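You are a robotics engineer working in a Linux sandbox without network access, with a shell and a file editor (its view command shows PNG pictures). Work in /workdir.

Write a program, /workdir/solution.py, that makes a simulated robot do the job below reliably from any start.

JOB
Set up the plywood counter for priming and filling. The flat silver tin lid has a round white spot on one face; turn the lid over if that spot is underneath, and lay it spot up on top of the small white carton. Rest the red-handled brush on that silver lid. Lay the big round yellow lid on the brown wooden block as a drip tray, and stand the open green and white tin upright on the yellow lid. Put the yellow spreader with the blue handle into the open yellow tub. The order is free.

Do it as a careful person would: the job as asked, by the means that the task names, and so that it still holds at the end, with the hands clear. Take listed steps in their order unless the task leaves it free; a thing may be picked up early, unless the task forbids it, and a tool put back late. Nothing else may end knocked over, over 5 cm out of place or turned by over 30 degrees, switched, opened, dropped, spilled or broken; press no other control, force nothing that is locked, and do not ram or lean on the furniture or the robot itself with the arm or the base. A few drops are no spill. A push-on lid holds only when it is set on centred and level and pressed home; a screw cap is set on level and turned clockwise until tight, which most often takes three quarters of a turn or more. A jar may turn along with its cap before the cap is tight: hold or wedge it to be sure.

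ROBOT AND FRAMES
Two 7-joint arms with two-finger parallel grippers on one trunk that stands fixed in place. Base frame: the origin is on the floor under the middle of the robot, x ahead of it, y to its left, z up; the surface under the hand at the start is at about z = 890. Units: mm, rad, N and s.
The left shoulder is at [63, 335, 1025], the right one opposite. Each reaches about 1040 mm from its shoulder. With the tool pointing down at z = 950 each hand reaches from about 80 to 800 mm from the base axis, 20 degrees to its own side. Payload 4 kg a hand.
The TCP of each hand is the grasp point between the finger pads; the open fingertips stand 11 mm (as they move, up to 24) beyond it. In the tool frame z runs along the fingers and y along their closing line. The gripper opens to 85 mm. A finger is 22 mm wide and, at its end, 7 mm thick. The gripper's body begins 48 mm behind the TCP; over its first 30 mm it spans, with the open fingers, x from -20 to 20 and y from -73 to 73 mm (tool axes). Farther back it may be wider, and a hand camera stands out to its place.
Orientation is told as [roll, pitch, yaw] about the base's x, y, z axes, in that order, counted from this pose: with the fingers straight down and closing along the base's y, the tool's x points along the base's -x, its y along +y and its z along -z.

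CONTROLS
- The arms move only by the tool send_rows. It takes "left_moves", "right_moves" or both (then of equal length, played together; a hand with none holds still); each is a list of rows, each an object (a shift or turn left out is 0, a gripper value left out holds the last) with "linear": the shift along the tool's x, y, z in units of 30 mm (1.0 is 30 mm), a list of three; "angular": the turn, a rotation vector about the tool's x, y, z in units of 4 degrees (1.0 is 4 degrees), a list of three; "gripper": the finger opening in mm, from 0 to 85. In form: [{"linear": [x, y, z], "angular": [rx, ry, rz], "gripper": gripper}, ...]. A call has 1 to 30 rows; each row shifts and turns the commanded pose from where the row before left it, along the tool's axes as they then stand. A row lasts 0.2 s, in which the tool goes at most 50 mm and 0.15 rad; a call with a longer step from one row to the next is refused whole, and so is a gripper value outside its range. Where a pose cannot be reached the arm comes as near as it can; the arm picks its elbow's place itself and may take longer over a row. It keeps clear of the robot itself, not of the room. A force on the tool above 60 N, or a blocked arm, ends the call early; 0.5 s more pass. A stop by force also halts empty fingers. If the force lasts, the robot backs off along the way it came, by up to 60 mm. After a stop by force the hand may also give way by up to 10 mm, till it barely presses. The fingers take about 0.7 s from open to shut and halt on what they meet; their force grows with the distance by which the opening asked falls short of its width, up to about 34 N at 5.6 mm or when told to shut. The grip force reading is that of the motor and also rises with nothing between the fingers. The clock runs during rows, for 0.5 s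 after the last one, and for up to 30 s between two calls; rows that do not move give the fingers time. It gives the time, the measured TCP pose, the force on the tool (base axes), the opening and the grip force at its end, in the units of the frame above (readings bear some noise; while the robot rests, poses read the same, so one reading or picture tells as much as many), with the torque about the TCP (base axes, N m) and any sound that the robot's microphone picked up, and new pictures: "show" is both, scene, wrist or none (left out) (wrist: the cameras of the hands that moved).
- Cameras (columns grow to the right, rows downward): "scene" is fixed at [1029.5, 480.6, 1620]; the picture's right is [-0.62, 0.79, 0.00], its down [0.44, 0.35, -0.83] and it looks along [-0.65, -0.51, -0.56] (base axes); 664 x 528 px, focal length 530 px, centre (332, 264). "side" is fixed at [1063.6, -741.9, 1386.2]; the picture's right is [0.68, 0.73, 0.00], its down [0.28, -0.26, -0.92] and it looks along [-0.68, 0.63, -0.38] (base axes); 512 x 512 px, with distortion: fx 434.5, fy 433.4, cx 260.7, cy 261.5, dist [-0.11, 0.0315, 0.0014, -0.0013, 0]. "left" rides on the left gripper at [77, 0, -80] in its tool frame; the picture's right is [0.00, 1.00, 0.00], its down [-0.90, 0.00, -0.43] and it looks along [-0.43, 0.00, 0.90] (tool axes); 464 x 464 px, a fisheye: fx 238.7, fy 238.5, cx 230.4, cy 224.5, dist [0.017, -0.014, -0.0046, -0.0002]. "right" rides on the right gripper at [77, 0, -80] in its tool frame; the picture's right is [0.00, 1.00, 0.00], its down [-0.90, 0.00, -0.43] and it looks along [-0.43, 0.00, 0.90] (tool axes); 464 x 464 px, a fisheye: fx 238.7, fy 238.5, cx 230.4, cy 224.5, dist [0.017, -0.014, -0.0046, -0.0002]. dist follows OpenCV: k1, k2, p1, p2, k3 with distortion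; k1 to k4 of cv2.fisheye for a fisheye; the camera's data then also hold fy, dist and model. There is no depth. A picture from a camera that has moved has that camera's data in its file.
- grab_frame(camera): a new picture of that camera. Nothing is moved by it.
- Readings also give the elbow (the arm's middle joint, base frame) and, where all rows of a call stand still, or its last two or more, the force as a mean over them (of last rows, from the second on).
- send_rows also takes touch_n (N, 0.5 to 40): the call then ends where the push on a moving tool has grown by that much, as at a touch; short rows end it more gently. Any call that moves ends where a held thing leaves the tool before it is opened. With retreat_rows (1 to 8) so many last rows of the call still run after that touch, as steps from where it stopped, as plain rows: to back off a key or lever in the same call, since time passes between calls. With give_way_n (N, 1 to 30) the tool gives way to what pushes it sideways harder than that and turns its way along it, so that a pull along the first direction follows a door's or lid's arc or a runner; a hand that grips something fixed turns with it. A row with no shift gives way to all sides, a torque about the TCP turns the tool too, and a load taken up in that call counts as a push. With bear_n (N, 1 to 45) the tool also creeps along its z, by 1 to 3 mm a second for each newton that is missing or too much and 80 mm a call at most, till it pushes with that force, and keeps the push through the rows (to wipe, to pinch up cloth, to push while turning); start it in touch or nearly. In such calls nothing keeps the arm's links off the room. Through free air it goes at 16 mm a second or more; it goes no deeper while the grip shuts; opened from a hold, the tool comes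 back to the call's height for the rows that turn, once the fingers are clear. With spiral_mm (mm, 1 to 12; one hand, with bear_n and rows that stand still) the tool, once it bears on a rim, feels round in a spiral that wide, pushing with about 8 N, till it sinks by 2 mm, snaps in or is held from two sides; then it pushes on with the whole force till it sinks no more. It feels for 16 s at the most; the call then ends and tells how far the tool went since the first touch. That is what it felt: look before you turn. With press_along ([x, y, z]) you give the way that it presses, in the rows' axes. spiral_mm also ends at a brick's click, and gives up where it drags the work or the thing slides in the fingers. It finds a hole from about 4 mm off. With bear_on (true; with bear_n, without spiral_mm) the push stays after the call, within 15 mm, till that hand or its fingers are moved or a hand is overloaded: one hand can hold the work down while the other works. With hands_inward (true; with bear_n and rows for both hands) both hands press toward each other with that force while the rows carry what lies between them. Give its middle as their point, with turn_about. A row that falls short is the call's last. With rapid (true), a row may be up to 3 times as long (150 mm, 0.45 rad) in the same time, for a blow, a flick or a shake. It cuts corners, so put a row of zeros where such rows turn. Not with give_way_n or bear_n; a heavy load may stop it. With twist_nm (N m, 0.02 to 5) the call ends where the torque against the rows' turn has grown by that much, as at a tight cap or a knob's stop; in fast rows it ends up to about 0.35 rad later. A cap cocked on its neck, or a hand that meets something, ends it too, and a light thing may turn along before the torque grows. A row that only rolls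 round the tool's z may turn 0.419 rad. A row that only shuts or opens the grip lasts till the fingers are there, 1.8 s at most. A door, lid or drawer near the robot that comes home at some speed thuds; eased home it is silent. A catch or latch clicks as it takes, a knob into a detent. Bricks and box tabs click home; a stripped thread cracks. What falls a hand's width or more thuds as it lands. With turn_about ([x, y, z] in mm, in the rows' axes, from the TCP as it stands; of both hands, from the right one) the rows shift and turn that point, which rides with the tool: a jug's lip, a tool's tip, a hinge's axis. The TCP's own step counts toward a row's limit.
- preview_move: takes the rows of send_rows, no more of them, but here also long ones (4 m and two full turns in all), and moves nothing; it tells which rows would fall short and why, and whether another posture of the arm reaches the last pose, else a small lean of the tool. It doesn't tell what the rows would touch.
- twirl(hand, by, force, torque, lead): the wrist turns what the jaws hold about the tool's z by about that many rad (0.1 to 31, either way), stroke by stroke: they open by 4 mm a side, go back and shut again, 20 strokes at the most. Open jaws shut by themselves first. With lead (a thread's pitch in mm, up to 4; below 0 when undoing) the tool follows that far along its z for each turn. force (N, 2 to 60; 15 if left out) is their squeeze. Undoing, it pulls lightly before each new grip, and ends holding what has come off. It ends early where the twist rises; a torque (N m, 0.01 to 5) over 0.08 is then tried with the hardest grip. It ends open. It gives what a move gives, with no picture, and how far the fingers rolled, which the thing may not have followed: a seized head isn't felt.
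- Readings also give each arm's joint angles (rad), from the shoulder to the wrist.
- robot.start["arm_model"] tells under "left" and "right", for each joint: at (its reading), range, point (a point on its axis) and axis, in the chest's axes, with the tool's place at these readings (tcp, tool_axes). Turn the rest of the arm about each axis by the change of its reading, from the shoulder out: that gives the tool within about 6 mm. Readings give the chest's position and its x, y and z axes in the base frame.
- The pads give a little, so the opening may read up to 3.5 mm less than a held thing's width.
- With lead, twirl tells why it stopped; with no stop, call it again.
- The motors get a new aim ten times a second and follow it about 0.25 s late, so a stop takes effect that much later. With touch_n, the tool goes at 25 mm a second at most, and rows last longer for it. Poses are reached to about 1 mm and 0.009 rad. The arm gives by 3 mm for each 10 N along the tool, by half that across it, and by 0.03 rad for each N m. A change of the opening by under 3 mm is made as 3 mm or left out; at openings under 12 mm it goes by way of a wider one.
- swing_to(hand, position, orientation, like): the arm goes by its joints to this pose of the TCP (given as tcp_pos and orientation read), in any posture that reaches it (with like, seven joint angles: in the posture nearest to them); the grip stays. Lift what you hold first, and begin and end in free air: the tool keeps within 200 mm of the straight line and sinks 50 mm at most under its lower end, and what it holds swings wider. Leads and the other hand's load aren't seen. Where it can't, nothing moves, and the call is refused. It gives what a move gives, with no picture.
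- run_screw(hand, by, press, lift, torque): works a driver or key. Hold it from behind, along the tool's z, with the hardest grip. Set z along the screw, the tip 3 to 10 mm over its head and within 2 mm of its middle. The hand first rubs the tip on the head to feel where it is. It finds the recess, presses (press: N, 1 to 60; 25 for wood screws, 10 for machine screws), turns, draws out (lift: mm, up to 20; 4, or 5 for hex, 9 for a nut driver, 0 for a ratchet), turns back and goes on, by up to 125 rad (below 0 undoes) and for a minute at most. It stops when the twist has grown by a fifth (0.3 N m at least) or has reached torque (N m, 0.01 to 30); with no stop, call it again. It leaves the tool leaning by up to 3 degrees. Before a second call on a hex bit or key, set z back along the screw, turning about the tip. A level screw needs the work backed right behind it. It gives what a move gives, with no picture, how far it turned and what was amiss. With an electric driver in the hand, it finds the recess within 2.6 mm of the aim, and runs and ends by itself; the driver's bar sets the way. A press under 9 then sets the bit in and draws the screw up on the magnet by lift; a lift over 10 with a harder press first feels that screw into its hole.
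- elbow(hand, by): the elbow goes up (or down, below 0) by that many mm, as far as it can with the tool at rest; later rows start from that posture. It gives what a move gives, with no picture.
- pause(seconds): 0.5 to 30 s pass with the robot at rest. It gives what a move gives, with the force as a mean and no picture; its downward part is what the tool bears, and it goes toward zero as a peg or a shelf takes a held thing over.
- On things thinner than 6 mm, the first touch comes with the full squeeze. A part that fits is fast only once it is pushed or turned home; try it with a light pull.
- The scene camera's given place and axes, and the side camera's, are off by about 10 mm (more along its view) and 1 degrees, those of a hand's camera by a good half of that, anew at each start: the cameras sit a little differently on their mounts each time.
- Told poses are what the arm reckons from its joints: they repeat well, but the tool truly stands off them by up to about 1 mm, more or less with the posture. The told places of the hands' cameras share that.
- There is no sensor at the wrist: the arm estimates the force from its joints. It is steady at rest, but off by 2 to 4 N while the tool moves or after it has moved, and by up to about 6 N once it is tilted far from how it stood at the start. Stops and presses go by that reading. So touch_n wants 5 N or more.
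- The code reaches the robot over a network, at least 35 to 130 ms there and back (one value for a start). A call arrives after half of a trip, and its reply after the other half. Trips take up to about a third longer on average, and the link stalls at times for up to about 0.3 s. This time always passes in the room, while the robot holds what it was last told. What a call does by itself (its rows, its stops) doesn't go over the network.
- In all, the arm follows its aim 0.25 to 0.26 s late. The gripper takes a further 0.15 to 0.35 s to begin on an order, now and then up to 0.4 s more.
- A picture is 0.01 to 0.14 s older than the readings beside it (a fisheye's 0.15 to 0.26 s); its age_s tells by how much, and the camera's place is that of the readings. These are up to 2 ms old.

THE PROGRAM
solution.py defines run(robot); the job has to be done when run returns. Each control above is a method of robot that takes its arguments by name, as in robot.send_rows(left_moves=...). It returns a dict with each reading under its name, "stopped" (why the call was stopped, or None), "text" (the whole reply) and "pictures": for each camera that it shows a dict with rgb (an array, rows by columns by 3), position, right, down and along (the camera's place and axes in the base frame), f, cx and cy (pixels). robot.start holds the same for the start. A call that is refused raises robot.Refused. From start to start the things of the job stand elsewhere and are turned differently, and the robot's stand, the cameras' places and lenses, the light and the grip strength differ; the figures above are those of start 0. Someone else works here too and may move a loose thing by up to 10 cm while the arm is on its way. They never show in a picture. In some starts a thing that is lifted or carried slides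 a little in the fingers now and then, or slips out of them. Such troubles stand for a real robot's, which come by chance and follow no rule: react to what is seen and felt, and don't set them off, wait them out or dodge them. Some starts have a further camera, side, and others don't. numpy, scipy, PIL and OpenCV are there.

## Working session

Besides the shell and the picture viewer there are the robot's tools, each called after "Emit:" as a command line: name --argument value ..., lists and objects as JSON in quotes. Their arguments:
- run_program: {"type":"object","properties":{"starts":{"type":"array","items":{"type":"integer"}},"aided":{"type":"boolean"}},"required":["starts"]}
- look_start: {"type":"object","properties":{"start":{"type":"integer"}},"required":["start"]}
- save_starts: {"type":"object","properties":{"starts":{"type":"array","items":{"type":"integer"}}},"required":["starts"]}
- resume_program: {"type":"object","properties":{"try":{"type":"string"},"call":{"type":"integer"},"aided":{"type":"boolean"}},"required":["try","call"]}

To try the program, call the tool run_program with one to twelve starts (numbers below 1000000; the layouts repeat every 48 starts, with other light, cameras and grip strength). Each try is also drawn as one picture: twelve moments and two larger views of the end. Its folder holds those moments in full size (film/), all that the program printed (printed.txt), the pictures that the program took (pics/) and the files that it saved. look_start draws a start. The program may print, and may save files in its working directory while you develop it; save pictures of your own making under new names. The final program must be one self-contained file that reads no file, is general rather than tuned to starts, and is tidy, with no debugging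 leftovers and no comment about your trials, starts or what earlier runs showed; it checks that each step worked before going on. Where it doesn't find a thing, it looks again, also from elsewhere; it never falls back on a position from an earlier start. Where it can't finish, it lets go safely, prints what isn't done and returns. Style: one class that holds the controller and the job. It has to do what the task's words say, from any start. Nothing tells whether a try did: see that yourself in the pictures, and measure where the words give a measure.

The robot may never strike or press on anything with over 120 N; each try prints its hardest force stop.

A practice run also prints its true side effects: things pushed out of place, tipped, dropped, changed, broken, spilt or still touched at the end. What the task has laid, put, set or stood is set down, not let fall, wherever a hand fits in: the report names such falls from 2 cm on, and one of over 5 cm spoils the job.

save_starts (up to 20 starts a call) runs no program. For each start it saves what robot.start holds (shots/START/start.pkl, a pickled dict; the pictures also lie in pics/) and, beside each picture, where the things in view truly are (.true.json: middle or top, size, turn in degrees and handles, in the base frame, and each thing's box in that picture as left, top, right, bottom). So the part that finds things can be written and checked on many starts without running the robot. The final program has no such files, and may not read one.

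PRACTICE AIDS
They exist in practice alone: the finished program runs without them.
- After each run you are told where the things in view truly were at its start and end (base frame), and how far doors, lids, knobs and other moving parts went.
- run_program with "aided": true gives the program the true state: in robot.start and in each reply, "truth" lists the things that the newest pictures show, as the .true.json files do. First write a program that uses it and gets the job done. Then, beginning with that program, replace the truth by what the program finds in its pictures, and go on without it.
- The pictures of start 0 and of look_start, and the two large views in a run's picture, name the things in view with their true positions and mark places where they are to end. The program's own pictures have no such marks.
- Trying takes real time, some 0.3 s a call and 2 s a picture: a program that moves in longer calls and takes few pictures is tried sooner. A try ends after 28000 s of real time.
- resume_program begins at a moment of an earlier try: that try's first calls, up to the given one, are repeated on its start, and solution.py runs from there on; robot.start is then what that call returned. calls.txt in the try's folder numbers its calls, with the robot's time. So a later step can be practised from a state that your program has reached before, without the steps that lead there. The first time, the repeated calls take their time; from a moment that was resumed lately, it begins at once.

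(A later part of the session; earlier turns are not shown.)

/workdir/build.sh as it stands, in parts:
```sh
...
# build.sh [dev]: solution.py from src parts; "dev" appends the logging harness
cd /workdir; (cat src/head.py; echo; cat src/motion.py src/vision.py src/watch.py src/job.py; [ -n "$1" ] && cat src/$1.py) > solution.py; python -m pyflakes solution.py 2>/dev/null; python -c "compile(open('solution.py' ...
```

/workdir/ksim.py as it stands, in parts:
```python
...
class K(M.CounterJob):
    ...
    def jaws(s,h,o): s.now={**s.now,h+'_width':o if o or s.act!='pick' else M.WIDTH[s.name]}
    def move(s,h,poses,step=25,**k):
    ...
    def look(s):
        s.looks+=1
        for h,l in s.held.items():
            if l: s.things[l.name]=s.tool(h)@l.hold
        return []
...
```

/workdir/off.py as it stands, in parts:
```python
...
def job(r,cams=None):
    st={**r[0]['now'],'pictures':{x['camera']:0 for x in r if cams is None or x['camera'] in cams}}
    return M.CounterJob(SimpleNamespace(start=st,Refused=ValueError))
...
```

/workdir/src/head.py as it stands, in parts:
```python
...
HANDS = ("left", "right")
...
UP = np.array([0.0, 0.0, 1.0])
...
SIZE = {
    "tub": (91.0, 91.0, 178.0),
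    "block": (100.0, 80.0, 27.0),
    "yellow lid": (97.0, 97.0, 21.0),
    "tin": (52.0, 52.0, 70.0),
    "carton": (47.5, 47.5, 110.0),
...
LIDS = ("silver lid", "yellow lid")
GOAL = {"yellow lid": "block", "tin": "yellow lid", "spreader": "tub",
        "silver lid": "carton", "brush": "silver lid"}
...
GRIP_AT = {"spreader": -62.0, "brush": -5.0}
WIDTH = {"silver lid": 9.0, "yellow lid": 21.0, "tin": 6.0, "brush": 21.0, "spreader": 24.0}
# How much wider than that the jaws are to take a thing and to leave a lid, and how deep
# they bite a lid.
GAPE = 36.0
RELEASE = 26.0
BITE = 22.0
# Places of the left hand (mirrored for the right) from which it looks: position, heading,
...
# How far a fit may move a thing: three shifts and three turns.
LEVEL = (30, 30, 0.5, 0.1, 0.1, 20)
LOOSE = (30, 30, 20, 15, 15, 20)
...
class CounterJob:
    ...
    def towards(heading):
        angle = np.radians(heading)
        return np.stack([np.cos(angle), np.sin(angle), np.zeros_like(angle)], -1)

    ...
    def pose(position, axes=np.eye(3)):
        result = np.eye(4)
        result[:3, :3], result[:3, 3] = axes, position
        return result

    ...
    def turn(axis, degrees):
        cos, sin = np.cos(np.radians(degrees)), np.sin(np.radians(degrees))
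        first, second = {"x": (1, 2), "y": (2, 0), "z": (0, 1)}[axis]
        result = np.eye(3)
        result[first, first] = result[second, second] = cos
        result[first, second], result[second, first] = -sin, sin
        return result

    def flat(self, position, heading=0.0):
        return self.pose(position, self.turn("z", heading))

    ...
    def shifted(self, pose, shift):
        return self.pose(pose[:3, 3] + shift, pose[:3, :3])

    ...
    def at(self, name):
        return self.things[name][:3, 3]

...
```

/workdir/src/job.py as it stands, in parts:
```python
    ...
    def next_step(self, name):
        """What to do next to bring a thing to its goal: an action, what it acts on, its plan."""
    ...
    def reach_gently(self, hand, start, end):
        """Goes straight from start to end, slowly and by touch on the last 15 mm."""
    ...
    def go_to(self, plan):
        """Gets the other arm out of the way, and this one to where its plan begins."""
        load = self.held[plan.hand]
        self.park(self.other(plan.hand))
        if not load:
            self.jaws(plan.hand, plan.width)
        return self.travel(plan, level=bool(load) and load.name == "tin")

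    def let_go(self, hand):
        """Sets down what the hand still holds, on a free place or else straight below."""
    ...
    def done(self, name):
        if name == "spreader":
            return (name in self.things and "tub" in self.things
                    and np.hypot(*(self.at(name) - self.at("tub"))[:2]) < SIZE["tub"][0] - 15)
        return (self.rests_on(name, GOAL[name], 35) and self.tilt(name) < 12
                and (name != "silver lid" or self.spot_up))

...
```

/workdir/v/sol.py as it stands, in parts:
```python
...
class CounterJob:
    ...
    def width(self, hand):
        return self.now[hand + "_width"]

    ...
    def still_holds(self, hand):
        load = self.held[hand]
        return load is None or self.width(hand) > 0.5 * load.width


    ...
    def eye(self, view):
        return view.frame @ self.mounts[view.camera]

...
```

```bash
cd /workdir && cat src/job.py
```

```text
    # ------------------------------------------------------- plans for the job

    def grips(self, name):
        """The ways to hold a thing: a cost and the tool's pose in the thing's frame."""
        radius, _, height = SIZE[name]
        width = WIDTH[name]
        if name in LIDS:
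            position = (BITE - radius - self.tip(width), 0, height / 2 + 1)
            return [(0, self.pose(position, self.aim(0, 0, roll))) for roll in (90, 270)]
        result = []
        for dip in (35, 45, 58, 70, 80, 90, 100, 110, 122, 135, 145):
            for roll in (0, 180):
                axes = self.aim(0, dip, roll)
                if name == "tin":
                    lean = abs(axes[0, 2])
                    position = np.array([0, radius - 2.5 - 2 * lean, height - 9]) - 4 * axes[:, 2]
                    result.append((((dip - 90) / 35) ** 2, self.pose(position, axes)))
                else:
                    result.append((((dip - 90) / 55) ** 2,
                                   self.on_corner(np.array([GRIP_AT[name], 0, 1.5]), axes, width)))
        return result

    def pick_paths(self, name, pose, grip):
        """Costs and paths that come down to this grip on a thing at this pose, and lift it."""
        pivot = self.flat((GRIP_AT.get(name, 0), 0, 0))
        for turn in range(0, 360, 20) if name == "tin" else (0, -15, 15, -30, 30):
            tool = pose @ pivot @ self.flat((0, 0, 0), turn) @ np.linalg.inv(pivot) @ grip
            above = self.shifted(tool, 45 * UP)
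            yield 0 if name == "tin" else (turn / 17) ** 2, [above, tool, above]

    def scoop_paths(self, name, pose, grip):
        """The same for a lid's overhanging rim. A tool that dips raises the rim on its lower
        finger until the lid lies along the pads."""
        radius = SIZE[name][0]
        for heading in range(0, 360, 10):
            if self.inside(pose[:3, 3] - (radius - BITE) * self.towards(heading)) > -8:
                continue
            far = self.flat(pose[:3, 3] + radius * self.towards(heading), heading)
            for dip in (0, 20, 32, 45):
                tool = self.pose((0, 0, 0), self.turn("y", dip)) @ self.flat((radius, 0, 0)) @ grip
                under = self.turn("y", dip) @ UP * (GAPE / 2 - 4) * (dip > 0)
                arc = [far @ self.shifted(tool, (1 - share) * under
                                          + self.turn("y", share * dip) @ (-2 * radius, 0, 0))
                       for share in (0, 0.33, 0.67, 1)]
                yield dip / 25, [self.shifted(arc[0], -40 * arc[0][:3, 2]), *arc,
                                 self.shifted(arc[-1], 30 * UP)]

    def plan_pick(self, hand, name, places):
        """The best grip at one of the numbered places (cost, pose), counting the way on from there."""
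        grips, paths = self.grips(name), self.scoop_paths if name in LIDS else self.pick_paths
        options = [(cost + toll + extra, path, SimpleNamespace(kind=kind, place=index))
                   for kind, (cost, grip) in enumerate(grips)
                   for index, (toll, place) in places.items() for extra, path in paths(name, place, grip)]
        touch = [name] if name in LIDS else [name, "counter"]
        onward = {}
        while True:
            plan = self.choose(hand, [(cost + onward.get(note.kind, 0), path, note)
                                      for cost, path, note in options], WIDTH[name] + GAPE, touch)
            if plan is None:
                return None
            plan.hold = np.linalg.inv(grips[plan.note.kind][1])
            if name == "silver lid" and not self.spot_up:
                plan.hold = plan.hold @ self.pose(SIZE[name][2] * UP, self.turn("x", 180))
            if plan.note.kind in onward:
                return plan
            ending = self.plan_place(hand, name, plan.hold)
            onward[plan.note.kind] = max(ending.cost - 2, 0) if ending else np.inf
            if onward[plan.note.kind] < 0.7:
                return plan

    def goal_poses(self, name):
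        """Costs and poses at which a thing is where the job wants it."""
        length, _, height = SIZE[name]
        base = GOAL[name]
        for heading in range(0, 360, 15):
            frame = self.flat(self.at(base), heading)
            if name == "spreader":
                for slope, end in ((55, 66), (55, 50), (45, 68), (45, 54), (35, 70), (65, 55), (65, 40)):
                    axes = self.turn("y", slope)
                    tip = np.array([2 * length * axes[0, 0] - end, 0, 7])
                    yield ((70 - end) / 20 + abs(slope - 55) / 15,
                           frame @ self.pose(tip - axes @ (length, 0, height / 2), axes))
            else:
                middle = 8 if name == "brush" else 0
                for back in (0, 12, 24) if name == "tin" else (0,):
                    yield back / 8, frame @ self.flat((-middle - back, 0, SIZE[base][2]))

    def free_poses(self, name):
        """Costs and poses at which a thing can lie free on the counter within easy reach."""
        points = self.grid(TOP, 40.0).reshape(-1, 3)
        points = points[self.on_counter(points, SIZE[name][0] + 20)]
        gaps = self.distance(points + 5 * UP, self.solids([name, "counter"])) - SIZE[name][0]
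        costs = np.linalg.norm(points[:, :2] - (450, 0), axis=1) / 100 + np.clip(60 - gaps, 0, None) / 20
        for index in np.argsort(costs)[:6]:
            for heading in range(0, 360, 30) if gaps[index] > 0 else ():
                yield costs[index], self.flat(points[index], heading)

    def lid_paths(self, name, target, hold):
        """The far rim is set down first; the near one then slides off the sloping finger."""
        radius, opening = SIZE[name][0], WIDTH[name] + RELEASE
        grip = np.linalg.inv(hold)
        frame = self.flat(target[:3, 3], self.bearing(target[:3, :3] @ grip[:3, 2]))
        level = np.linalg.inv(frame) @ target @ grip
        least = np.degrees(np.arcsin((RELEASE / 2 + 8) / (2 * radius - BITE)))
        for slope in (least, least + 7, least + 14):
            down = (frame @ self.pose((radius, 0, 2), self.turn("y", slope))
                    @ self.flat((-radius, 0, 0)) @ level)
            axes = self.turn("y", max(28, slope + 10)) @ level[:3, :3]
            under, out = (frame @ self.on_corner(np.array([bite - radius, 0, 2.5]), axes, opening)
                          for bite in (BITE - 5, -25))
            yield ((slope - least) / 7,
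                   [self.shifted(down, 45 * UP), down, under, out, self.shifted(out, 70 * UP)])

    def plan_place(self, hand, name, hold, aside=False):
        """The best way to set a thing down at its goal or, failing that, on the counter."""
        options = []
        for cost, target in self.free_poses(name) if aside else self.goal_poses(name):
            if name in LIDS:
                paths = self.lid_paths(name, target, hold)
            else:
                down = target @ np.linalg.inv(hold)
                above = self.shifted(down, UP * (200 if name == "spreader" and not aside else 55))
                paths = [(0, [above, down, above])]
            options += [(cost + extra + 10 * aside, path, SimpleNamespace(place=target, aside=aside))
                        for extra, path in paths]
        touch = [name, "counter" if aside else GOAL[name]]
        if name == "spreader" and not aside:
            touch = [name]
        plan = self.choose(hand, options, WIDTH[name] + (RELEASE if name in LIDS else 16), touch)
        return plan if plan or aside else self.plan_place(hand, name, hold, True)

    def slide_map(self, name):
        """Places for a lid, the present one first, and the costs of the free legs between them."""
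        radius, inset = SIZE[name][0], 0.4 * SIZE[name][0]
        solids, cells = self.solids([name, "counter"]), self.grid(TOP + 4)
        room = self.distance(cells, solids) - radius
        steps = inset + np.arange(0, 800, 35.0)
        nodes = self.apply(self.counter.frame, np.array(
            [(x, -y, 0) for x in steps for y in steps if max(x, y) > radius]))
        nodes = np.vstack([self.at(name), nodes[self.distance(nodes + 4 * UP, solids) > radius + 3]])
        lengths = np.linalg.norm(nodes[:, None] - nodes, axis=2)
        first, last = np.nonzero((lengths > 0) & (lengths < 330))
        ways = (np.linspace(nodes[first], nodes[last], 30) - cells[0, 0])[..., :2]
        gaps = ndimage.map_coordinates(room, ways.T / 4, order=1, mode="nearest")
        tolls = 1 + (np.clip(20 - gaps, 0, None) ** 2).mean(1) / 30
        costs = np.zeros_like(lengths)
        costs[first, last] = ((0.7 + tolls * lengths[first, last] / 300)
                              * (gaps.min(1) > np.minimum(gaps[:, 0] - 1.5, 2)))
        return nodes, costs

    def plan_slide(self, hand, name, legs):
        """The best way to press on a thing with shut fingers and slide it along one of the legs."""
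        tips = [(((90 - dip) / 35) ** 2, self.on_corner(5 * UP, self.aim(heading, dip, 180), 0))
                for dip in (90, 75, 62, 50, 40) for heading in range(0, 360, 15)]
        options = []
        for cost, end in legs:
            way = (end - self.at(name)) * (1, 1, 0)
            for lead in (0, 30) if name in LIDS and self.inside(end) > 60 else (0,):
                points = (np.linspace(self.top_of(name), end + SIZE[name][2] * UP, 4)
                          + lead * way / np.linalg.norm(way))
                path = [points[0] + 45 * UP, *points, points[-1] + 45 * UP]
                options += [(cost + lead / 30 + extra, [self.shifted(tip, point) for point in path], None)
                            for extra, tip in tips]
        return self.choose(hand, options, 0, [name])

    def slide_towards(self, name, nodes, costs, targets):
        """A plan for the next leg to the nearest target: the best leg, else any that gains."""
        rest = dijkstra(costs.T, indices=targets, min_only=True)
        ends = np.flatnonzero((costs[0] > 0) & (rest < rest[0] - 0.05))
        ends = ends[np.argsort((costs[0] + rest)[ends])]
        short = ends[np.linalg.norm(nodes[ends] - nodes[0], axis=1) < 100]
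        for group in (ends[:1], [*ends[1:30:5], *short[:6]]):
            legs = [(costs[0, end] + rest[end] - rest[0], nodes[end]) for end in group]
            plan = self.either_hand(self.plan_slide, name, legs)
            if plan:
                return plan
        return None

    def slide_free(self, name, reach):
        """A plan for the next leg to some free place within this distance of the robot."""
        nodes, costs = self.slide_map(name)
        free = ((self.distance(nodes + 4 * UP, self.solids([name, "counter"])) > SIZE[name][0] + 15)
                & (np.hypot(*nodes[:, :2].T) < reach) & self.on_counter(nodes, SIZE[name][0]))
        return self.slide_towards(name, nodes, costs, np.flatnonzero(free)) if free.any() else None

    def either_hand(self, planner, *arguments):
        """The better of the two hands' plans, or the one that a hand is ready to begin."""
        plans = []
        for hand in sorted(HANDS, key=self.parked):
            plan = planner(hand, *arguments)
            if plan and self.begins_here(plan):
                return plan
            plans += [plan] if plan else []
        return min(plans, key=lambda plan: plan.cost, default=None)

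    def leans_on(self, name):
        """Whether the silver lid lies with its rim up on this thing."""
        return ("silver lid" in self.things and self.tilt("silver lid") > 5 and self.distance(
            self.at("silver lid"), [self.thing_solid(name)]) < SIZE["silver lid"][0] + 3)

    def next_step(self, name):
        """What to do next to bring a thing to its goal: an action, what it acts on, its plan."""
        for hand in HANDS:
            if self.held[hand]:
                return self.place, name, self.plan_place(hand, name, self.held[hand].hold)
        if name not in LIDS:
            plan = self.either_hand(self.plan_pick, name, {0: (0, self.things[name])})
            if plan or name == "tin":
                return self.pick, name, plan
            return self.slide, name, self.slide_free(name, 650)
        if name == "yellow lid" and (self.leans_on(name) or self.leans_on(GOAL[name])):
            return self.slide, "silver lid", self.slide_free("silver lid", 950)
        nodes, costs = self.slide_map(name)
        totals = dijkstra(costs, indices=0)
        at_edge = np.flatnonzero(np.isfinite(totals) & (self.inside(nodes) < 0.65 * SIZE[name][0]))
        places = {node: (totals[node] + 2 * (node > 0), self.flat(nodes[node])) for node in at_edge
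                  if node or self.tilt(name) < 5}
        plan = self.either_hand(self.plan_pick, name, places)
        if plan is None or plan.note.place == 0:
            return self.pick, name, plan
        return self.slide, name, self.slide_towards(name, nodes, costs, [plan.note.place])

    # ------------------------------------------------------------ doing the job

    def slide(self, name, plan):
        hand, (above, start, *_, end, clear) = plan.hand, plan.poses
        touched = (self.move(hand, [above, self.shifted(start, 6 * UP)])
                   and not self.move(hand, [self.shifted(start, -15 * UP)], step=3, touch_n=6))
        tool = self.tool(hand)
        if touched:
            self.move(hand, [self.shifted(tool, (end - start)[:3, 3] * (1, 1, 0))],
                      step=3 if self.tilt(name) > 5 else 10, bear_n=6, press_along=(-tool[2, :3]).tolist())
            middle = self.at(name) + (self.tool(hand) - tool)[:3, 3]
            self.things[name] = self.flat((*middle[:2], TOP), self.heading(name))
        self.move(hand, [self.pose((*self.tool(hand)[:2, 3], clear[2, 3]), clear[:3, :3])])
        return touched

    def reach_gently(self, hand, start, end):
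        """Goes straight from start to end, slowly and by touch on the last 15 mm."""
        share = 1 - 15 / np.linalg.norm((end - start)[:3, 3])
        if self.move(hand, [start, *self.between(start, end, [share])], step=15):
            for _ in range(2):
                if self.miss(hand, end) > 4:
                    self.move(hand, [end], step=3, touch_n=6)
        return self.miss(hand, end) < 12

    def pick(self, name, plan):
        hand, (start, grip, *arc, lifted) = plan.hand, plan.poses
        if self.reach_gently(hand, start, grip) and self.move(hand, [grip, *arc], step=6):
            self.jaws(hand, 0)
            if -5 < self.width(hand) - WIDTH[name] < 8 and self.width(hand) > 2.5:
                self.held[hand] = SimpleNamespace(name=name, hold=plan.hold, width=self.width(hand))
                return self.move(hand, [lifted], step=10)
            self.jaws(hand, plan.width)
            self.move(hand, [*arc[::-1], grip], step=6)
        self.move(hand, [start], step=10)
        return False

    def place(self, name, plan):
        hand, (above, down, *leaving) = plan.hand, plan.poses
        if not (self.reach_gently(hand, above, down) and self.still_holds(hand)):
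            self.move(hand, [above], step=10)
            return False
        self.jaws(hand, plan.width)
        self.held[hand], self.things[name] = None, plan.note.place
        return self.move(hand, leaving, step=8)

    def go_to(self, plan):
        """Gets the other arm out of the way, and this one to where its plan begins."""
        load = self.held[plan.hand]
        self.park(self.other(plan.hand))
        if not load:
            self.jaws(plan.hand, plan.width)
        return self.travel(plan, level=bool(load) and load.name == "tin")

    def let_go(self, hand):
        """Sets down what the hand still holds, on a free place or else straight below."""
        load = self.held[hand]
        if self.still_holds(hand):
            plan = self.plan_place(hand, load.name, load.hold, aside=True)
            if plan and self.go_to(plan):
                self.place(load.name, plan)
        if self.held[hand]:
            tool = self.tool(hand)
            if self.still_holds(hand):
                self.move(hand, [self.shifted(tool, (TOP - tool[2, 3]) * UP)], step=5, touch_n=6)
            self.jaws(hand, WIDTH[load.name] + RELEASE)
            self.move(hand, [self.shifted(self.tool(hand), -50 * tool[:3, 2])], step=10)
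            self.held[hand] = None
            self.things.pop(load.name)

    def bring(self, name):
        """Plans a step, goes to its beginning, looks, and acts if the plan is still the same."""
        picks = 0
        for _ in range(30):
            action, subject, plan = self.next_step(name)
            if plan is None or (action == self.pick and picks > 1):
                break
            if not self.begins_here(plan):
                went_well = self.go_to(plan)
            else:
                went_well, picks = action(subject, plan), picks + (action == self.pick)
            if not went_well:
                break
            if {subject, GOAL[name]} & set(self.look()) or not self.still_holds(plan.hand):
                break
            if not self.held[plan.hand] and self.done(name):
                return True
        for hand in HANDS:
            if self.held[hand]:
                self.let_go(hand)
        return False

    def done(self, name):
        if name == "spreader":
            return (name in self.things and "tub" in self.things
                    and np.hypot(*(self.at(name) - self.at("tub"))[:2]) < SIZE["tub"][0] - 15)
        return (self.rests_on(name, GOAL[name], 35) and self.tilt(name) < 12
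                and (name != "silver lid" or self.spot_up))

    def ready(self, name):
        """Whether a thing still has to go to its goal, and can go now."""
        base = GOAL[name]
        return (name in self.things and base in self.things and not self.done(name)
                and (base not in GOAL or self.done(base))
                and not any(self.rests_on(other, name, SIZE[name][0]) for other in GOAL if GOAL[other] == name))

    def work(self):
        attempts = dict.fromkeys(GOAL, 0)
        while True:
            self.search()
            worked = None
            while worked is not False:
                waiting = [name for name in GOAL if self.ready(name) and attempts[name] < 5]
                if not waiting:
                    break
                name = min(waiting, key=attempts.get)
                attempts[name] += 1
                worked = self.bring(name)
            if worked is None:
                break
        for name, base in GOAL.items():
            missing = [thing for thing in (name, base) if thing not in self.things]
            if not self.done(name):
                print(f"Not done: the {name} is not in its place at the {base}."
                      + "".join(f" The {thing} was not found on the counter." for thing in missing))


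def run(robot):
    CounterJob(robot).work()
```

```bash
cd /workdir && sed -n 120,215p src/motion.py; cat src/watch.py src/dev.py
```

```text
            radius = 12.0
            points = np.vstack([self.ring(length - radius, z, 10) for z in (12, 35, 58)])
        elif name in LIDS:
            radius = height / 2
            points = np.vstack([self.ring(share * (length - radius), radius, count)
                                for share, count in ((1, 24), (0.55, 10), (0, 1))])
        else:
            radius = height / 2
            points = [(x, 0, radius) for x in np.linspace(-1, 1, 11) * (length - radius)]
            points += [(length - radius, y * (breadth - radius), radius) for y in (-1, 1)]
        return np.column_stack([points, np.full(len(points), radius)])

    def load_balls(self, width, load):
        """The balls of the hand, followed by those of what it holds."""
        if load is None:
            return self.hand_balls(width)
        balls = self.thing_balls(load.name)
        balls[:, :3] = self.apply(load.hold, balls[:, :3])
        return np.vstack([self.hand_balls(width), balls])

    @staticmethod
    def link_balls(points):
        shares = np.array([0.25, 0.5, 0.75, 1.0])[:, None]
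        upper = points[:, 1:2] + shares * (points[:, 3:4] - points[:, 1:2])
        fore = points[:, 3:4] + shares * (points[:, 5:6] - points[:, 3:4])
        return np.concatenate([upper, fore], 1), np.array([52, 50, 55, 66, 52, 46, 50, 55.0])

    def arm_balls(self, hand, joints, tool):
        """Where the whole arm is in this posture, in the base frame."""
        links, radii = self.link_balls(self.forward(hand, joints)[1])
        balls = self.hand_balls(self.width(hand))
        balls[:, :3] = self.apply(tool, balls[:, :3])
        return np.vstack([np.column_stack([links[0], radii]), balls])

    def solid(self, pose, size, circle=None):
        """A box, or with circle a disc or a tube of that middle radius, standing on the pose."""
        middle = self.shifted(pose, pose[:3, 2] * size[2] / 2)
        return np.linalg.inv(middle), np.array([size[0], size[1], size[2] / 2]), circle

    def thing_solid(self, name):
        length, breadth, height = SIZE[name]
        if name in ("tub", "tin"):
            wall = 5 if name == "tub" else 3
            return self.solid(self.things[name], (wall, wall, height), length + 1 - wall)
        return self.solid(self.things[name], SIZE[name], 0 if name in ROUND else None)

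    def solids(self, skip=()):
        """The counter, the worktop and wall on its right, and all that stands on it."""
        gone = {load.name for load in self.held.values() if load} | set(skip)
        result = [self.thing_solid(name) for name in self.things if name not in gone]
        if self.counter is None:
            return result + [self.solid(self.flat((1170, 0, 0)), (1000, 900, TOP + 200))]
        frame, span = self.counter.frame, self.counter.span
        if "counter" not in gone:
            result.append(self.solid(frame @ self.flat((1000, -1000, -900)), (1000, 1000, 900)))
        for start, height in ((span, 45), (span + 170, 250), (span + 330, 2000)):
            side = frame @ self.flat((0, -start - 1000, -900))
            result.append(self.solid(side, (3000, 1000, 900 + height)))
        return result + self.clutter

    def body_solids(self):
        """The robot's plate, mast, head and arm feet, and a fence that no arm crosses behind."""
        feet = [self.solid(self.flat((*arm.points[0, :2], 700)), (50, 50, 380), 0)
                for arm in self.arms.values()]
        return [self.solid(self.flat((32, 0, 0)), (135, 465, 745)),
                self.solid(self.flat((-60, 0, 700)), (42, 42, 800), 0),
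                self.solid(self.flat((-560, 0, 0)), (500, 5, 2000)),
                self.solid(self.flat((-30, 0, 1460)), (100, 130, 160))] + feet

    def distance(self, points, solids):
        """From each point to the nearest solid; below zero inside one."""
        result = np.full(points.shape[:-1], 1e4)
        for inward, half, circle in solids:
            local = np.abs(points @ inward[:3, :3].T + inward[:3, 3])
            if circle is not None:
                local[..., 0] = np.abs(np.hypot(local[..., 0], local[..., 1]) - circle)
                local[..., 1] = 0
            local -= half
            outside = np.sqrt((np.maximum(local, 0) ** 2).sum(-1))
            result = np.minimum(result, outside + np.minimum(local.max(-1), 0))
        return result

    def inside(self, points):
        """How far the points lie within the counter's near and left edges."""
        local = (points - self.counter.frame[:3, 3]) @ self.counter.frame[:3, :3]
        return np.minimum(local[..., 0], -local[..., 1])

    def hand_gap(self, tools, balls, solids):
        points = self.apply(tools, balls[:, :3])
        return (self.distance(points, solids) - balls[:, 3]).min(-1)

    def arm_gap(self, hand, joints, balls, solids):
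        """The room left between the arm's links and the solids, and all of it and the robot."""
        tools, points, _ = self.forward(hand, joints)
        links, radii = self.link_balls(points)
        coarse = np.vstack([[(0, 0, -10, 42), (0, 45, -60, 36), (0, -45, -60, 36)],

    # ---------------------------------------------------------------- watching

    def snap(self, cameras):
        """New views from these cameras, taken at rest."""
        self.command("pause", seconds=0.5)
        return [self.make_view(camera, self.robot.grab_frame(camera=camera)["pictures"][camera])
                for camera in cameras]

    def candidates(self, name, views):
        """Poses at which a thing may lie: on the counter, on its goal, or a lid aslant."""
        guesses = self.guesses(name, views, TOP)
        base = GOAL.get(name)
        if base in self.things and base != "tub":
            top = self.top_of(base)
            guesses += [pose for pose in self.guesses(name, views, top[2])
                        if np.linalg.norm(pose[:3, 3] - top) < SIZE[base][0]][:2]
        poses = [(0.0, self.fit({name: pose}, views, LEVEL)[name]) for pose in guesses]
        if name == "silver lid":
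            for pose in guesses[:2] + self.guesses(name, views, TOP + 25, 2):
                for heading in range(0, 360, 60):
                    aslant = self.pose((*pose[:2, 3], TOP + 20), self.aim(heading, -70, 0))
                    poses.append((-0.055, self.fit({name: aslant}, views, LOOSE, reaches=(9, 7, 5, 3))[name]))
        return [(bonus, pose) for bonus, pose in poses
                if self.room_for(name, pose) > -12 and self.on_counter(pose[:3, 3], 0)]

    def locate(self, name, views, search=False):
        """Updates a thing's pose from the views. False if they show that it has gone."""
        rated = []
        if name in self.things:
            pose = self.fit({name: self.things[name]}, views, LOOSE if self.tilt(name) > 5 else LEVEL)[name]
            score, seen = self.agreement(name, pose, views)
            if seen < 12:
                score, pose = 0.45, self.things[name]
            if score >= 0.45 and not search:
                self.things[name] = pose
                return True
            rated.append((score + 0.06, pose))
        for bonus, pose in self.candidates(name, views):
            score, seen = self.agreement(name, pose, views)
            rated.append((bonus + score * (seen + 1) / (seen + 8), pose))
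        score, pose = max(rated, key=lambda pair: pair[0], default=(0, None))
        if score > 0.33:
            self.things[name] = pose
        return score > 0.33

    def locate_load(self, hand, views):
        """Follows how far the held thing has slid and turned between the pads."""
        load, tool = self.held[hand], self.tool(hand)
        pose = self.fit({load.name: tool @ load.hold}, views, (15, 15, 10, 6, 6, 6))[load.name]
        if self.agreement(load.name, pose, views)[0] > 0.4:
            hold = np.linalg.inv(tool) @ pose
            twist = Rotation.from_matrix(hold[:3, :3] @ load.hold[:3, :3].T).as_rotvec(True)[1]
            load.hold = self.pose((hold[0, 3], load.hold[1, 3], hold[2, 3]),
                                  self.turn("y", twist) @ load.hold[:3, :3])
        self.things[load.name] = tool @ load.hold

    def look(self):
        """Updates all things from one picture of each camera. Returns those that have gone."""
        self.views = [self.develop(view) for view in self.snap(self.mounts)]
        carried = [load.name for load in self.held.values() if load]
        for hand in HANDS:
            if self.held[hand]:
                self.locate_load(hand, self.views)
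        gone = [name for name in SIZE if name in self.things and name not in carried
                and not self.locate(name, self.views)]
        if "silver lid" not in carried + gone:
            self.find_spot()
        return gone

    def lookout(self, hand, place, shift=(0, 0, 0)):
        position, heading, dip, roll = place
        side = 1 if hand == "left" else -1
        return self.pose(np.add(position, shift) * (1, side, 1), self.aim(side * heading, dip, roll))

    def visit(self, hand, pose):
        self.jaws(hand, 85)
        plan = self.choose(hand, [(0, [pose], None)], 85)
        return plan is not None and self.travel(plan)

    def parked(self, hand):
        return self.miss(hand, self.lookout(hand, LOOKOUTS[-1])) < 30

    def park(self, hand):
        if not self.parked(hand):
            self.visit(hand, self.lookout(hand, LOOKOUTS[-1]))
        self.rest[hand] = self.joints(hand), self.tool(hand)

    def survey(self, shift):
        """Looks over the counter from several places and finds all things anew."""
        views = []
        for hand in sorted(HANDS, key=self.parked):
            for place in LOOKOUTS:
                self.visit(hand, self.lookout(hand, place, shift))
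                views += self.snap([hand])
            self.park(hand)
        views += self.snap([camera for camera in self.mounts if camera not in HANDS])
        first = self.counter is None
        if first:
            self.balance(views)
        self.views = [self.develop(view) for view in views]
        if first:
            self.find_counter(views)
        for name in SIZE:
            if not self.locate(name, views, search=True):
                self.things.pop(name, None)
            if first and self.things and name in ("yellow lid", "carton"):
                self.things = self.fit(self.things, views, LEVEL, True, (16, 12, 8, 5, 3))
                self.find_counter(views)
        self.find_clutter(views)
        if "silver lid" in self.things and self.distance(self.at("silver lid"), self.clutter) < 25:
            del self.things["silver lid"]
            self.find_clutter(views)
        self.find_spot()

    def search(self):
        """Surveys the counter, and again from other places while something is newly missing."""
        for shift in ((0, 0, 0), (70, -40, -40), (-40, 70, 40)):
            self.survey(shift)
            if set(SIZE) - set(self.things) <= self.missing:
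                break
        self.missing = set(SIZE) - set(self.things)

    def find_spot(self):
        """Notes whether the middle of the silver lid's upper face is whiter than the rest."""
        if "silver lid" not in self.things:
            return
        height = SIZE["silver lid"][2]
        points = self.apply(self.things["silver lid"], np.vstack(
            [self.ring(radius, height, 12) for radius in (9, 30, 40)]))
        contrasts = []
        for view in self.views:
            seen = ~self.hidden(view, points, ["silver lid"])
            shade = self.sample(view.shades, self.project(view, points), cv2.INTER_LINEAR)[:, 0]
            if seen[:12].sum() > 6 and seen[12:].sum() > 8:
                contrasts.append(np.median(shade[:12][seen[:12]]) / np.median(shade[12:][seen[12:]]))
        if contrasts:
            self.spot_up = np.median(contrasts) > 1.1


# ------------------------------------------------------------------ dev harness (not in the final file)
import pickle,time
NAMES={'primer tin lid':'silver lid','downlight box':'carton','filler tub lid':'yellow lid','oak worktop offcut':'block','primer tin':'tin','plastic spreader':'spreader','yellow filler tub':'tub','paint brush':'brush'}
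class Tap:
    def __init__(s,robot): s.r=robot; s.start=robot.start; s.Refused=robot.Refused; s.n=0; s.truth={}; s.log=open('log.txt','w')
    def __getattr__(s,name):
        def call(**a):
            try: o=getattr(s.r,name)(**a)
            except s.Refused as e: s.n+=1; print('REFUSED',name,str(e)[:150]); print(s.n,'REFUSED',name,e,file=s.log); raise
            s.n+=1
            for t in o.get('truth') or []:
                if t['name'] in NAMES: s.truth[NAMES[t['name']]]=t
            if name=='grab_frame': s.pic=s.n
            elif name!='pause':
                h=a.get('hand') or [k[:-6] for k in a if k.endswith('_moves')][0]
                print(s.n,'%.0f'%o['t'],h[0],name[:5],[k for k in a if k.endswith('_n')],o[h+'_tcp_pos'],'F',o[h+'_contact_force'],'w',o[h+'_width'],'q',np.round(o[h+'_joint angles'],2).tolist(),'dq %.2f'%np.abs(np.array(a['like'])-o[h+'_joint angles']).max() if 'like' in a else '',(o['stopped'] or '')[:120],o.get('sound') or '',file=s.log,flush=True)
                if o['stopped'] and 'touch_n' not in a: print('STOP',s.n,o['stopped'][:100])
            return o
        return call
class Dev(CounterJob):
    def __init__(s,r): super().__init__(r); s.rec=[]; s.shots=[]
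    def say(s,*a): print(s.robot.n,*a,file=s.robot.log,flush=True)
    def make_view(s,c,p):
        s.shots.append((c,{**p,'rgb':cv2.imencode('.png',p['rgb'])[1]},{k:v for k,v in s.now.items() if k not in('pictures','truth','text')})); return super().make_view(c,p)
    def state(s): return pickle.dumps({k:getattr(s,k) for k in ('held','rest','things','clutter','counter','mounts','white','spot_up','missing')})
    def watched(s,kind,f,*a):
        s.shots=[]; s.robot.truth={}; before=s.state(); old=dict(s.things); r=f(*a); T=s.robot.truth; out=[]; bad=[]
        s.rec.append(dict(kind=kind,n=s.robot.n,before=before,after=s.state(),shots=s.shots,truth=T))
        for n,p in s.things.items():
            c=s.apply(p,np.array([[0,0,16.5 if n=='yellow lid' else SIZE[n][2]/2]]))[0]
            e=np.linalg.norm(c-T[n]['centre']) if n in T else -1
            if n in old and np.linalg.norm((p-old[n])[:3,3])>25 and not any(l and l.name==n for l in s.held.values()): bad.append('%s moved %d'%(n,np.linalg.norm((p-old[n])[:3,3])))
            out.append('%s(%d,%d,%d)%.2f/%d e%.0f'%(n[:3],*p[:3,3],*s.agreement(n,p,s.views),e))
            if e>8 and not (n=='spreader' and s.done(n)): bad.append('%s err %.0f'%(n,e))
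        s.say(kind,' '.join(out),'spot',s.spot_up,'gone',r,'truth',[(n[:3],t['centre'],t['tilt']) for n,t in T.items() if n in GOAL])
        if bad or r: print('[%d'%s.robot.n,kind,*bad,'gone %s]'%r if r else ']',end=' ')
        return r
    def look(s): return s.watched('look',super().look)
    def survey(s,shift): print('|',end=' '); return s.watched('survey',super().survey,shift)
    def act(s,a,f,n,p):
        d=np.degrees(np.arcsin(-p.poses[1][2,2])); s.say('ACT',a,n,p.hand,p.cost,d); k=s.robot.n; r=f(n,p)
        print('%s%s-%s%d@%d%s%s'%(a,n[:2],p.hand[0],round(d),k,'ASIDE' if a=='P' and p.note.aside else '','' if r else '!FAIL'),end=' '); return r
    def slide(s,n,p): return s.act('s',super().slide,n,p)
    def pick(s,n,p): return s.act('G',super().pick,n,p)
    def place(s,n,p): return s.act('P',super().place,n,p)
    def go_to(s,p):
        r=super().go_to(p)
        if not r: print('NOROUTE@%d'%s.robot.n if s.still_holds(p.hand) else 'LOST@%d'%s.robot.n,end=' ')
        return r
    def next_step(s,n):
        r=super().next_step(n)
        if r[2] is None: print('NOPLAN-%s-%s@%d'%(r[0].__name__,r[1][:2],s.robot.n),end=' ')
        return r
def run(robot):
    j=Dev(Tap(robot)); t=time.process_time()
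    try: j.work()
    finally: pickle.dump((robot.start['arm_model'],j.rec),open('rec.pkl','wb')); print('cpu %.0f'%(time.process_time()-t))
```

```bash
cd /workdir && sed -n 84,121p src/motion.py; ls runs | tail -20; cat runs/013_start3/printed.txt | cut -c1-3000; cat runs/013_start0/printed.txt | cut -c1-3000
```

```text
        return self.pose(self.now[hand + "_tcp_pos"], axes @ TOOL_AT_ZERO)

    @staticmethod
    def other(hand):
        return HANDS[1 - HANDS.index(hand)]

    # --------------------------------------------------------------- clearance

    @staticmethod
    def tip(width):
        """How far the fingertips stand beyond the TCP at this opening."""
        return np.sqrt(57 ** 2 - (width / 2 - 7) ** 2) - 33.4

    def on_corner(self, point, axes, width):
        """The tool pose that puts the lowest part of the fingertips on this point."""
        across = np.clip(-6 * axes[2, :2], -1, 1) * [11, width / 2 + 7]
        return self.pose(point - axes @ [*across, self.tip(width)], axes)

    def hand_balls(self, width):
        """Balls (x, y, z, radius) in the tool frame that fill the hand and its cameras."""
        half, tip = width / 2, self.tip(width)
        link = np.array([7, half + 18, tip - 50, 11])
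        knuckle = np.array([7, 52 + 0.09 * width, -68 - 0.2 * width, 11])
        quarter = [(7.5, half + 3.5, tip - 3.5, 3.5), link, (link + knuckle) / 2, knuckle,
                   *[(4.5, half + 6.5, tip - back, 6.5) for back in (12, 24, 35)]]
        balls = [np.multiply(ball, (x, y, 1, 1))
                 for ball in quarter for x in (1, -1) for y in (1, -1)]
        balls += [(0, y, z, 20) for y in (-22, 22) for z in (-68, -90)]
        balls += [(0, 0, -118, 38), (0, 0, -150, 39), (0, 0, -190, 42), (0, 0, -230, 43),
                  (0, 0, -270, 50), (0, 0, -WRIST, 55), (-45, 0, -92, 16), (-45, 0, -113, 16),
                  (78, 0, -100, 24), (55, -25, -163, 26), (55, 25, -163, 26)]
        return np.array(balls, float)

    def thing_balls(self, name):
        length, breadth, height = SIZE[name]
        if name == "tin":
            radius = 12.0
            points = np.vstack([self.ring(length - radius, z, 10) for z in (12, 35, 58)])
011_start78
011_start79
011_start80
011_start81
011_start82
011_start84
011_start85
012_start100
012_start105
012_start123
012_start135
012_start58
012_start74
012_start91
012_start92
012_start93
012_start94
012_start95
013_start0
013_start3
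| sye-r90@35 Gye-r45@59 STOP 70 stopped (right hand): the held thing left the tool; the commanded pose is now the measured one
LOST@70 | | | Gsp-r90@171 [187 look tub moved 45 ] Psp-r58@195 [215 look block moved 81 ] ssi-l90@215 | sye-r90@627 STOP 653 stopped in row 1 (right hand): the held thing left the tool; the commanded pose is now the measured 
Gye-r45@649!FAIL | [692 survey yellow lid moved 105 ] | sye-r90@1122 STOP 1153 stopped in row 4 (right hand): the held thing left the tool; the commanded pose is now the measured 
Gye-r45@1148!FAIL | REFUSED swing_to it found no way there; nothing moved
| Gye-l45@1611!FAIL | [1650 survey yellow lid moved 33 ] | sye-r90@2052 Gye-r45@2074 Pye-r14@2108 Gti-l58@2129 Pti-l62@2148 Gsi-l32@2172 Psi-l13@2196 STOP 2220 stopped in row 5 (right hand): the held thing left the tool; the commanded pose is now the measured 
Gbr-r69@2215!FAIL | Gbr-r70@2259 Pbr-r69@2284 | cpu 585
| sye-l90@35 Gye-r0@65 Pye-r14@89 [109 look silver lid err 19 ] Gti-l90@109 [132 look silver lid err 8 ] Pti-l90@132 Gsp-r90@152 Psp-r60@174 ssi-r90@191 ssi-r62@207 Gsi-l0@235 Psi-l13@259 Gbr-r58@280 Pbr-r51@303 | cpu 91
```

```bash
cd /workdir && cp -r src src_bak1 && python - <<'E'
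import re
def sub(f,a,b,c=1):
    s=open(f).read(); assert s.count(a)>=1,(f,a); open(f,'w').write(s.replace(a,b) if c==0 else s.replace(a,b,c))
sub('src/head.py','''# How much wider than that the jaws are to take a thing and to leave a lid, and how deep
# they bite a lid.
GAPE = 36.0
RELEASE = 26.0
BITE = 22.0''','''# The openings with which the jaws take a thing and leave it, and how deep they bite a lid.
GAPE = {"silver lid": 52.0, "yellow lid": 70.0, "tin": 42.0, "brush": 57.0, "spreader": 60.0}
RELEASE = {"silver lid": 35.0, "yellow lid": 47.0, "tin": 22.0, "brush": 37.0, "spreader": 40.0}
BITE = 22.0''')
sub('src/head.py','LEVEL = (30, 30, 0.5, 0.1, 0.1, 20)','LEVEL = (30, 30, 0.02, 0.01, 0.01, 20)')
sub('src/job.py','''A tool that dips raises the rim on its lower
        finger until the lid lies along the pads."""
        radius = SIZE[name][0]''','''A tool that dips pinches the rim askew and
        raises it until the lid lies along the pads."""
        radius, _, height = SIZE[name]''')
sub('src/job.py',"* self.towards(heading)) > -8:","* self.towards(heading)) > -5:")
sub('src/job.py','''                tool = self.pose((0, 0, 0), self.turn("y", dip)) @ self.flat((radius, 0, 0)) @ grip
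                under = self.turn("y", dip) @ UP * (GAPE / 2 - 4) * (dip > 0)
                arc = [far @ self.shifted(tool, (1 - share) * under
''','''                axes = self.turn("y", dip)
                tool = self.pose((0, 0, 0), axes) @ self.flat((radius, 0, 0)) @ grip
                askew = axes[:, 2] * ((BITE * axes[0, 2] + height) / axes[0, 0] - height) / 2
                arc = [far @ self.shifted(tool, (1 - share) ** 2 * askew
''')
sub('src/job.py','yield dip / 25, [self.shifted(arc[0]','yield (dip / 27) ** 2, [self.shifted(arc[0]')
sub('src/job.py','WIDTH[name] + GAPE, touch','GAPE[name], touch')
sub('src/job.py','radius, opening = SIZE[name][0], WIDTH[name] + RELEASE','radius, opening = SIZE[name][0], RELEASE[name]')
sub('src/job.py','(RELEASE / 2 + 8) / (2 * radius - BITE)','((opening - WIDTH[name]) / 2 + 8) / (2 * radius - BITE)')
sub('src/job.py','WIDTH[name] + (RELEASE if name in LIDS else 16), touch','RELEASE[name], touch')
sub('src/job.py','WIDTH[load.name] + RELEASE','RELEASE[load.name]')
sub('src/job.py','''        if self.reach_gently(hand, start, grip) and self.move(hand, [grip, *arc], step=6):
            self.jaws(hand, 0)
            if -5 < self.width(hand) - WIDTH[name] < 8 and self.width(hand) > 2.5:
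                self.held[hand] = SimpleNamespace(name=name, hold=plan.hold, width=self.width(hand))
                return self.move(hand, [lifted], step=10)
            self.jaws(hand, plan.width)
            self.move(hand, [*arc[::-1], grip], step=6)
        self.move(hand, [start], step=10)
''','''        if self.reach_gently(hand, start, grip):
            self.jaws(hand, 0)
            if (self.move(hand, arc, step=6) and self.width(hand) > 2.5
                    and -5 < self.width(hand) - WIDTH[name] < 8):
                self.held[hand] = SimpleNamespace(name=name, hold=plan.hold, width=self.width(hand))
                return self.move(hand, [lifted], step=10)
            self.move(hand, [grip], step=6, touch_n=10)
            self.jaws(hand, plan.width)
        self.move(hand, [start], step=10)
''')
s=open('src/job.py').read()
a=s.index('    def bring(self, name):'); b=s.index('    def done(self, name):')
s=s[:a]+'''    def still_there(self, names, hand):
        """Looks, and tells whether these things are still found and the hand has kept its load."""
        return not set(names) & set(self.look()) and self.still_holds(hand)

    def amend(self, plan, anchor, things, hold):
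        """Lets a plan follow small changes of the thing it goes to, and of the load, since they
        stood as given. False if anything has moved too far for that."""
        load = self.held[plan.hand]
        slip = hold @ np.linalg.inv(load.hold) if load else np.eye(4)
        if anchor in GRIP_AT:
            change = self.things[anchor] @ np.linalg.inv(things[anchor])
        else:
            change = self.pose(self.at(anchor) - things[anchor][:3, 3])
        poses = [change @ pose @ slip for pose in plan.poses]
        shifts = [self.at(name) - pose[:3, 3] for name, pose in things.items()
                  if not load or name != load.name]
        if (np.linalg.norm(shifts, axis=1).max() > 15
                or np.abs(np.subtract(poses, plan.poses) * (200, 200, 200, 1)).max() > 15):
            return False
        plan.poses = poses
        return True

    def bring(self, name):
        """Step by step: plans, goes to where the step begins, looks, acts and looks again."""
        picks = 0
        for _ in range(14):
            action, subject, plan = self.next_step(name)
            picks += action == self.pick
            if plan is None or picks > 4:
                break
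            load, needed = self.held[plan.hand], (subject, GOAL[name])
            before = dict(self.things), load and load.hold
            if not (self.go_to(plan) and self.still_there(needed, plan.hand)):
                break
            if not self.amend(plan, GOAL[name] if load else subject, *before):
                continue
            if not action(subject, plan):
                break
            if action != self.pick and not self.still_there(needed, plan.hand):
                break
            if not self.held[plan.hand] and self.done(name):
                return True
        for hand in HANDS:
            if self.held[hand]:
                self.let_go(hand)
        return False

'''+s[b:]
open('src/job.py','w').write(s)
E
grep -n "begins_here\|note\.place\|inset" src/*.py ksim.py
```

```text
src/job.py:136:        radius, inset = SIZE[name][0], 0.4 * SIZE[name][0]
src/job.py:139:        steps = inset + np.arange(0, 800, 35.0)
src/job.py:193:            if plan and self.begins_here(plan):
src/job.py:221:        if plan is None or plan.note.place == 0:
src/job.py:223:        return self.slide, name, self.slide_towards(name, nodes, costs, [plan.note.place])
src/job.py:268:        self.held[hand], self.things[name] = None, plan.note.place
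src/motion.py:436:    def begins_here(self, plan):
```

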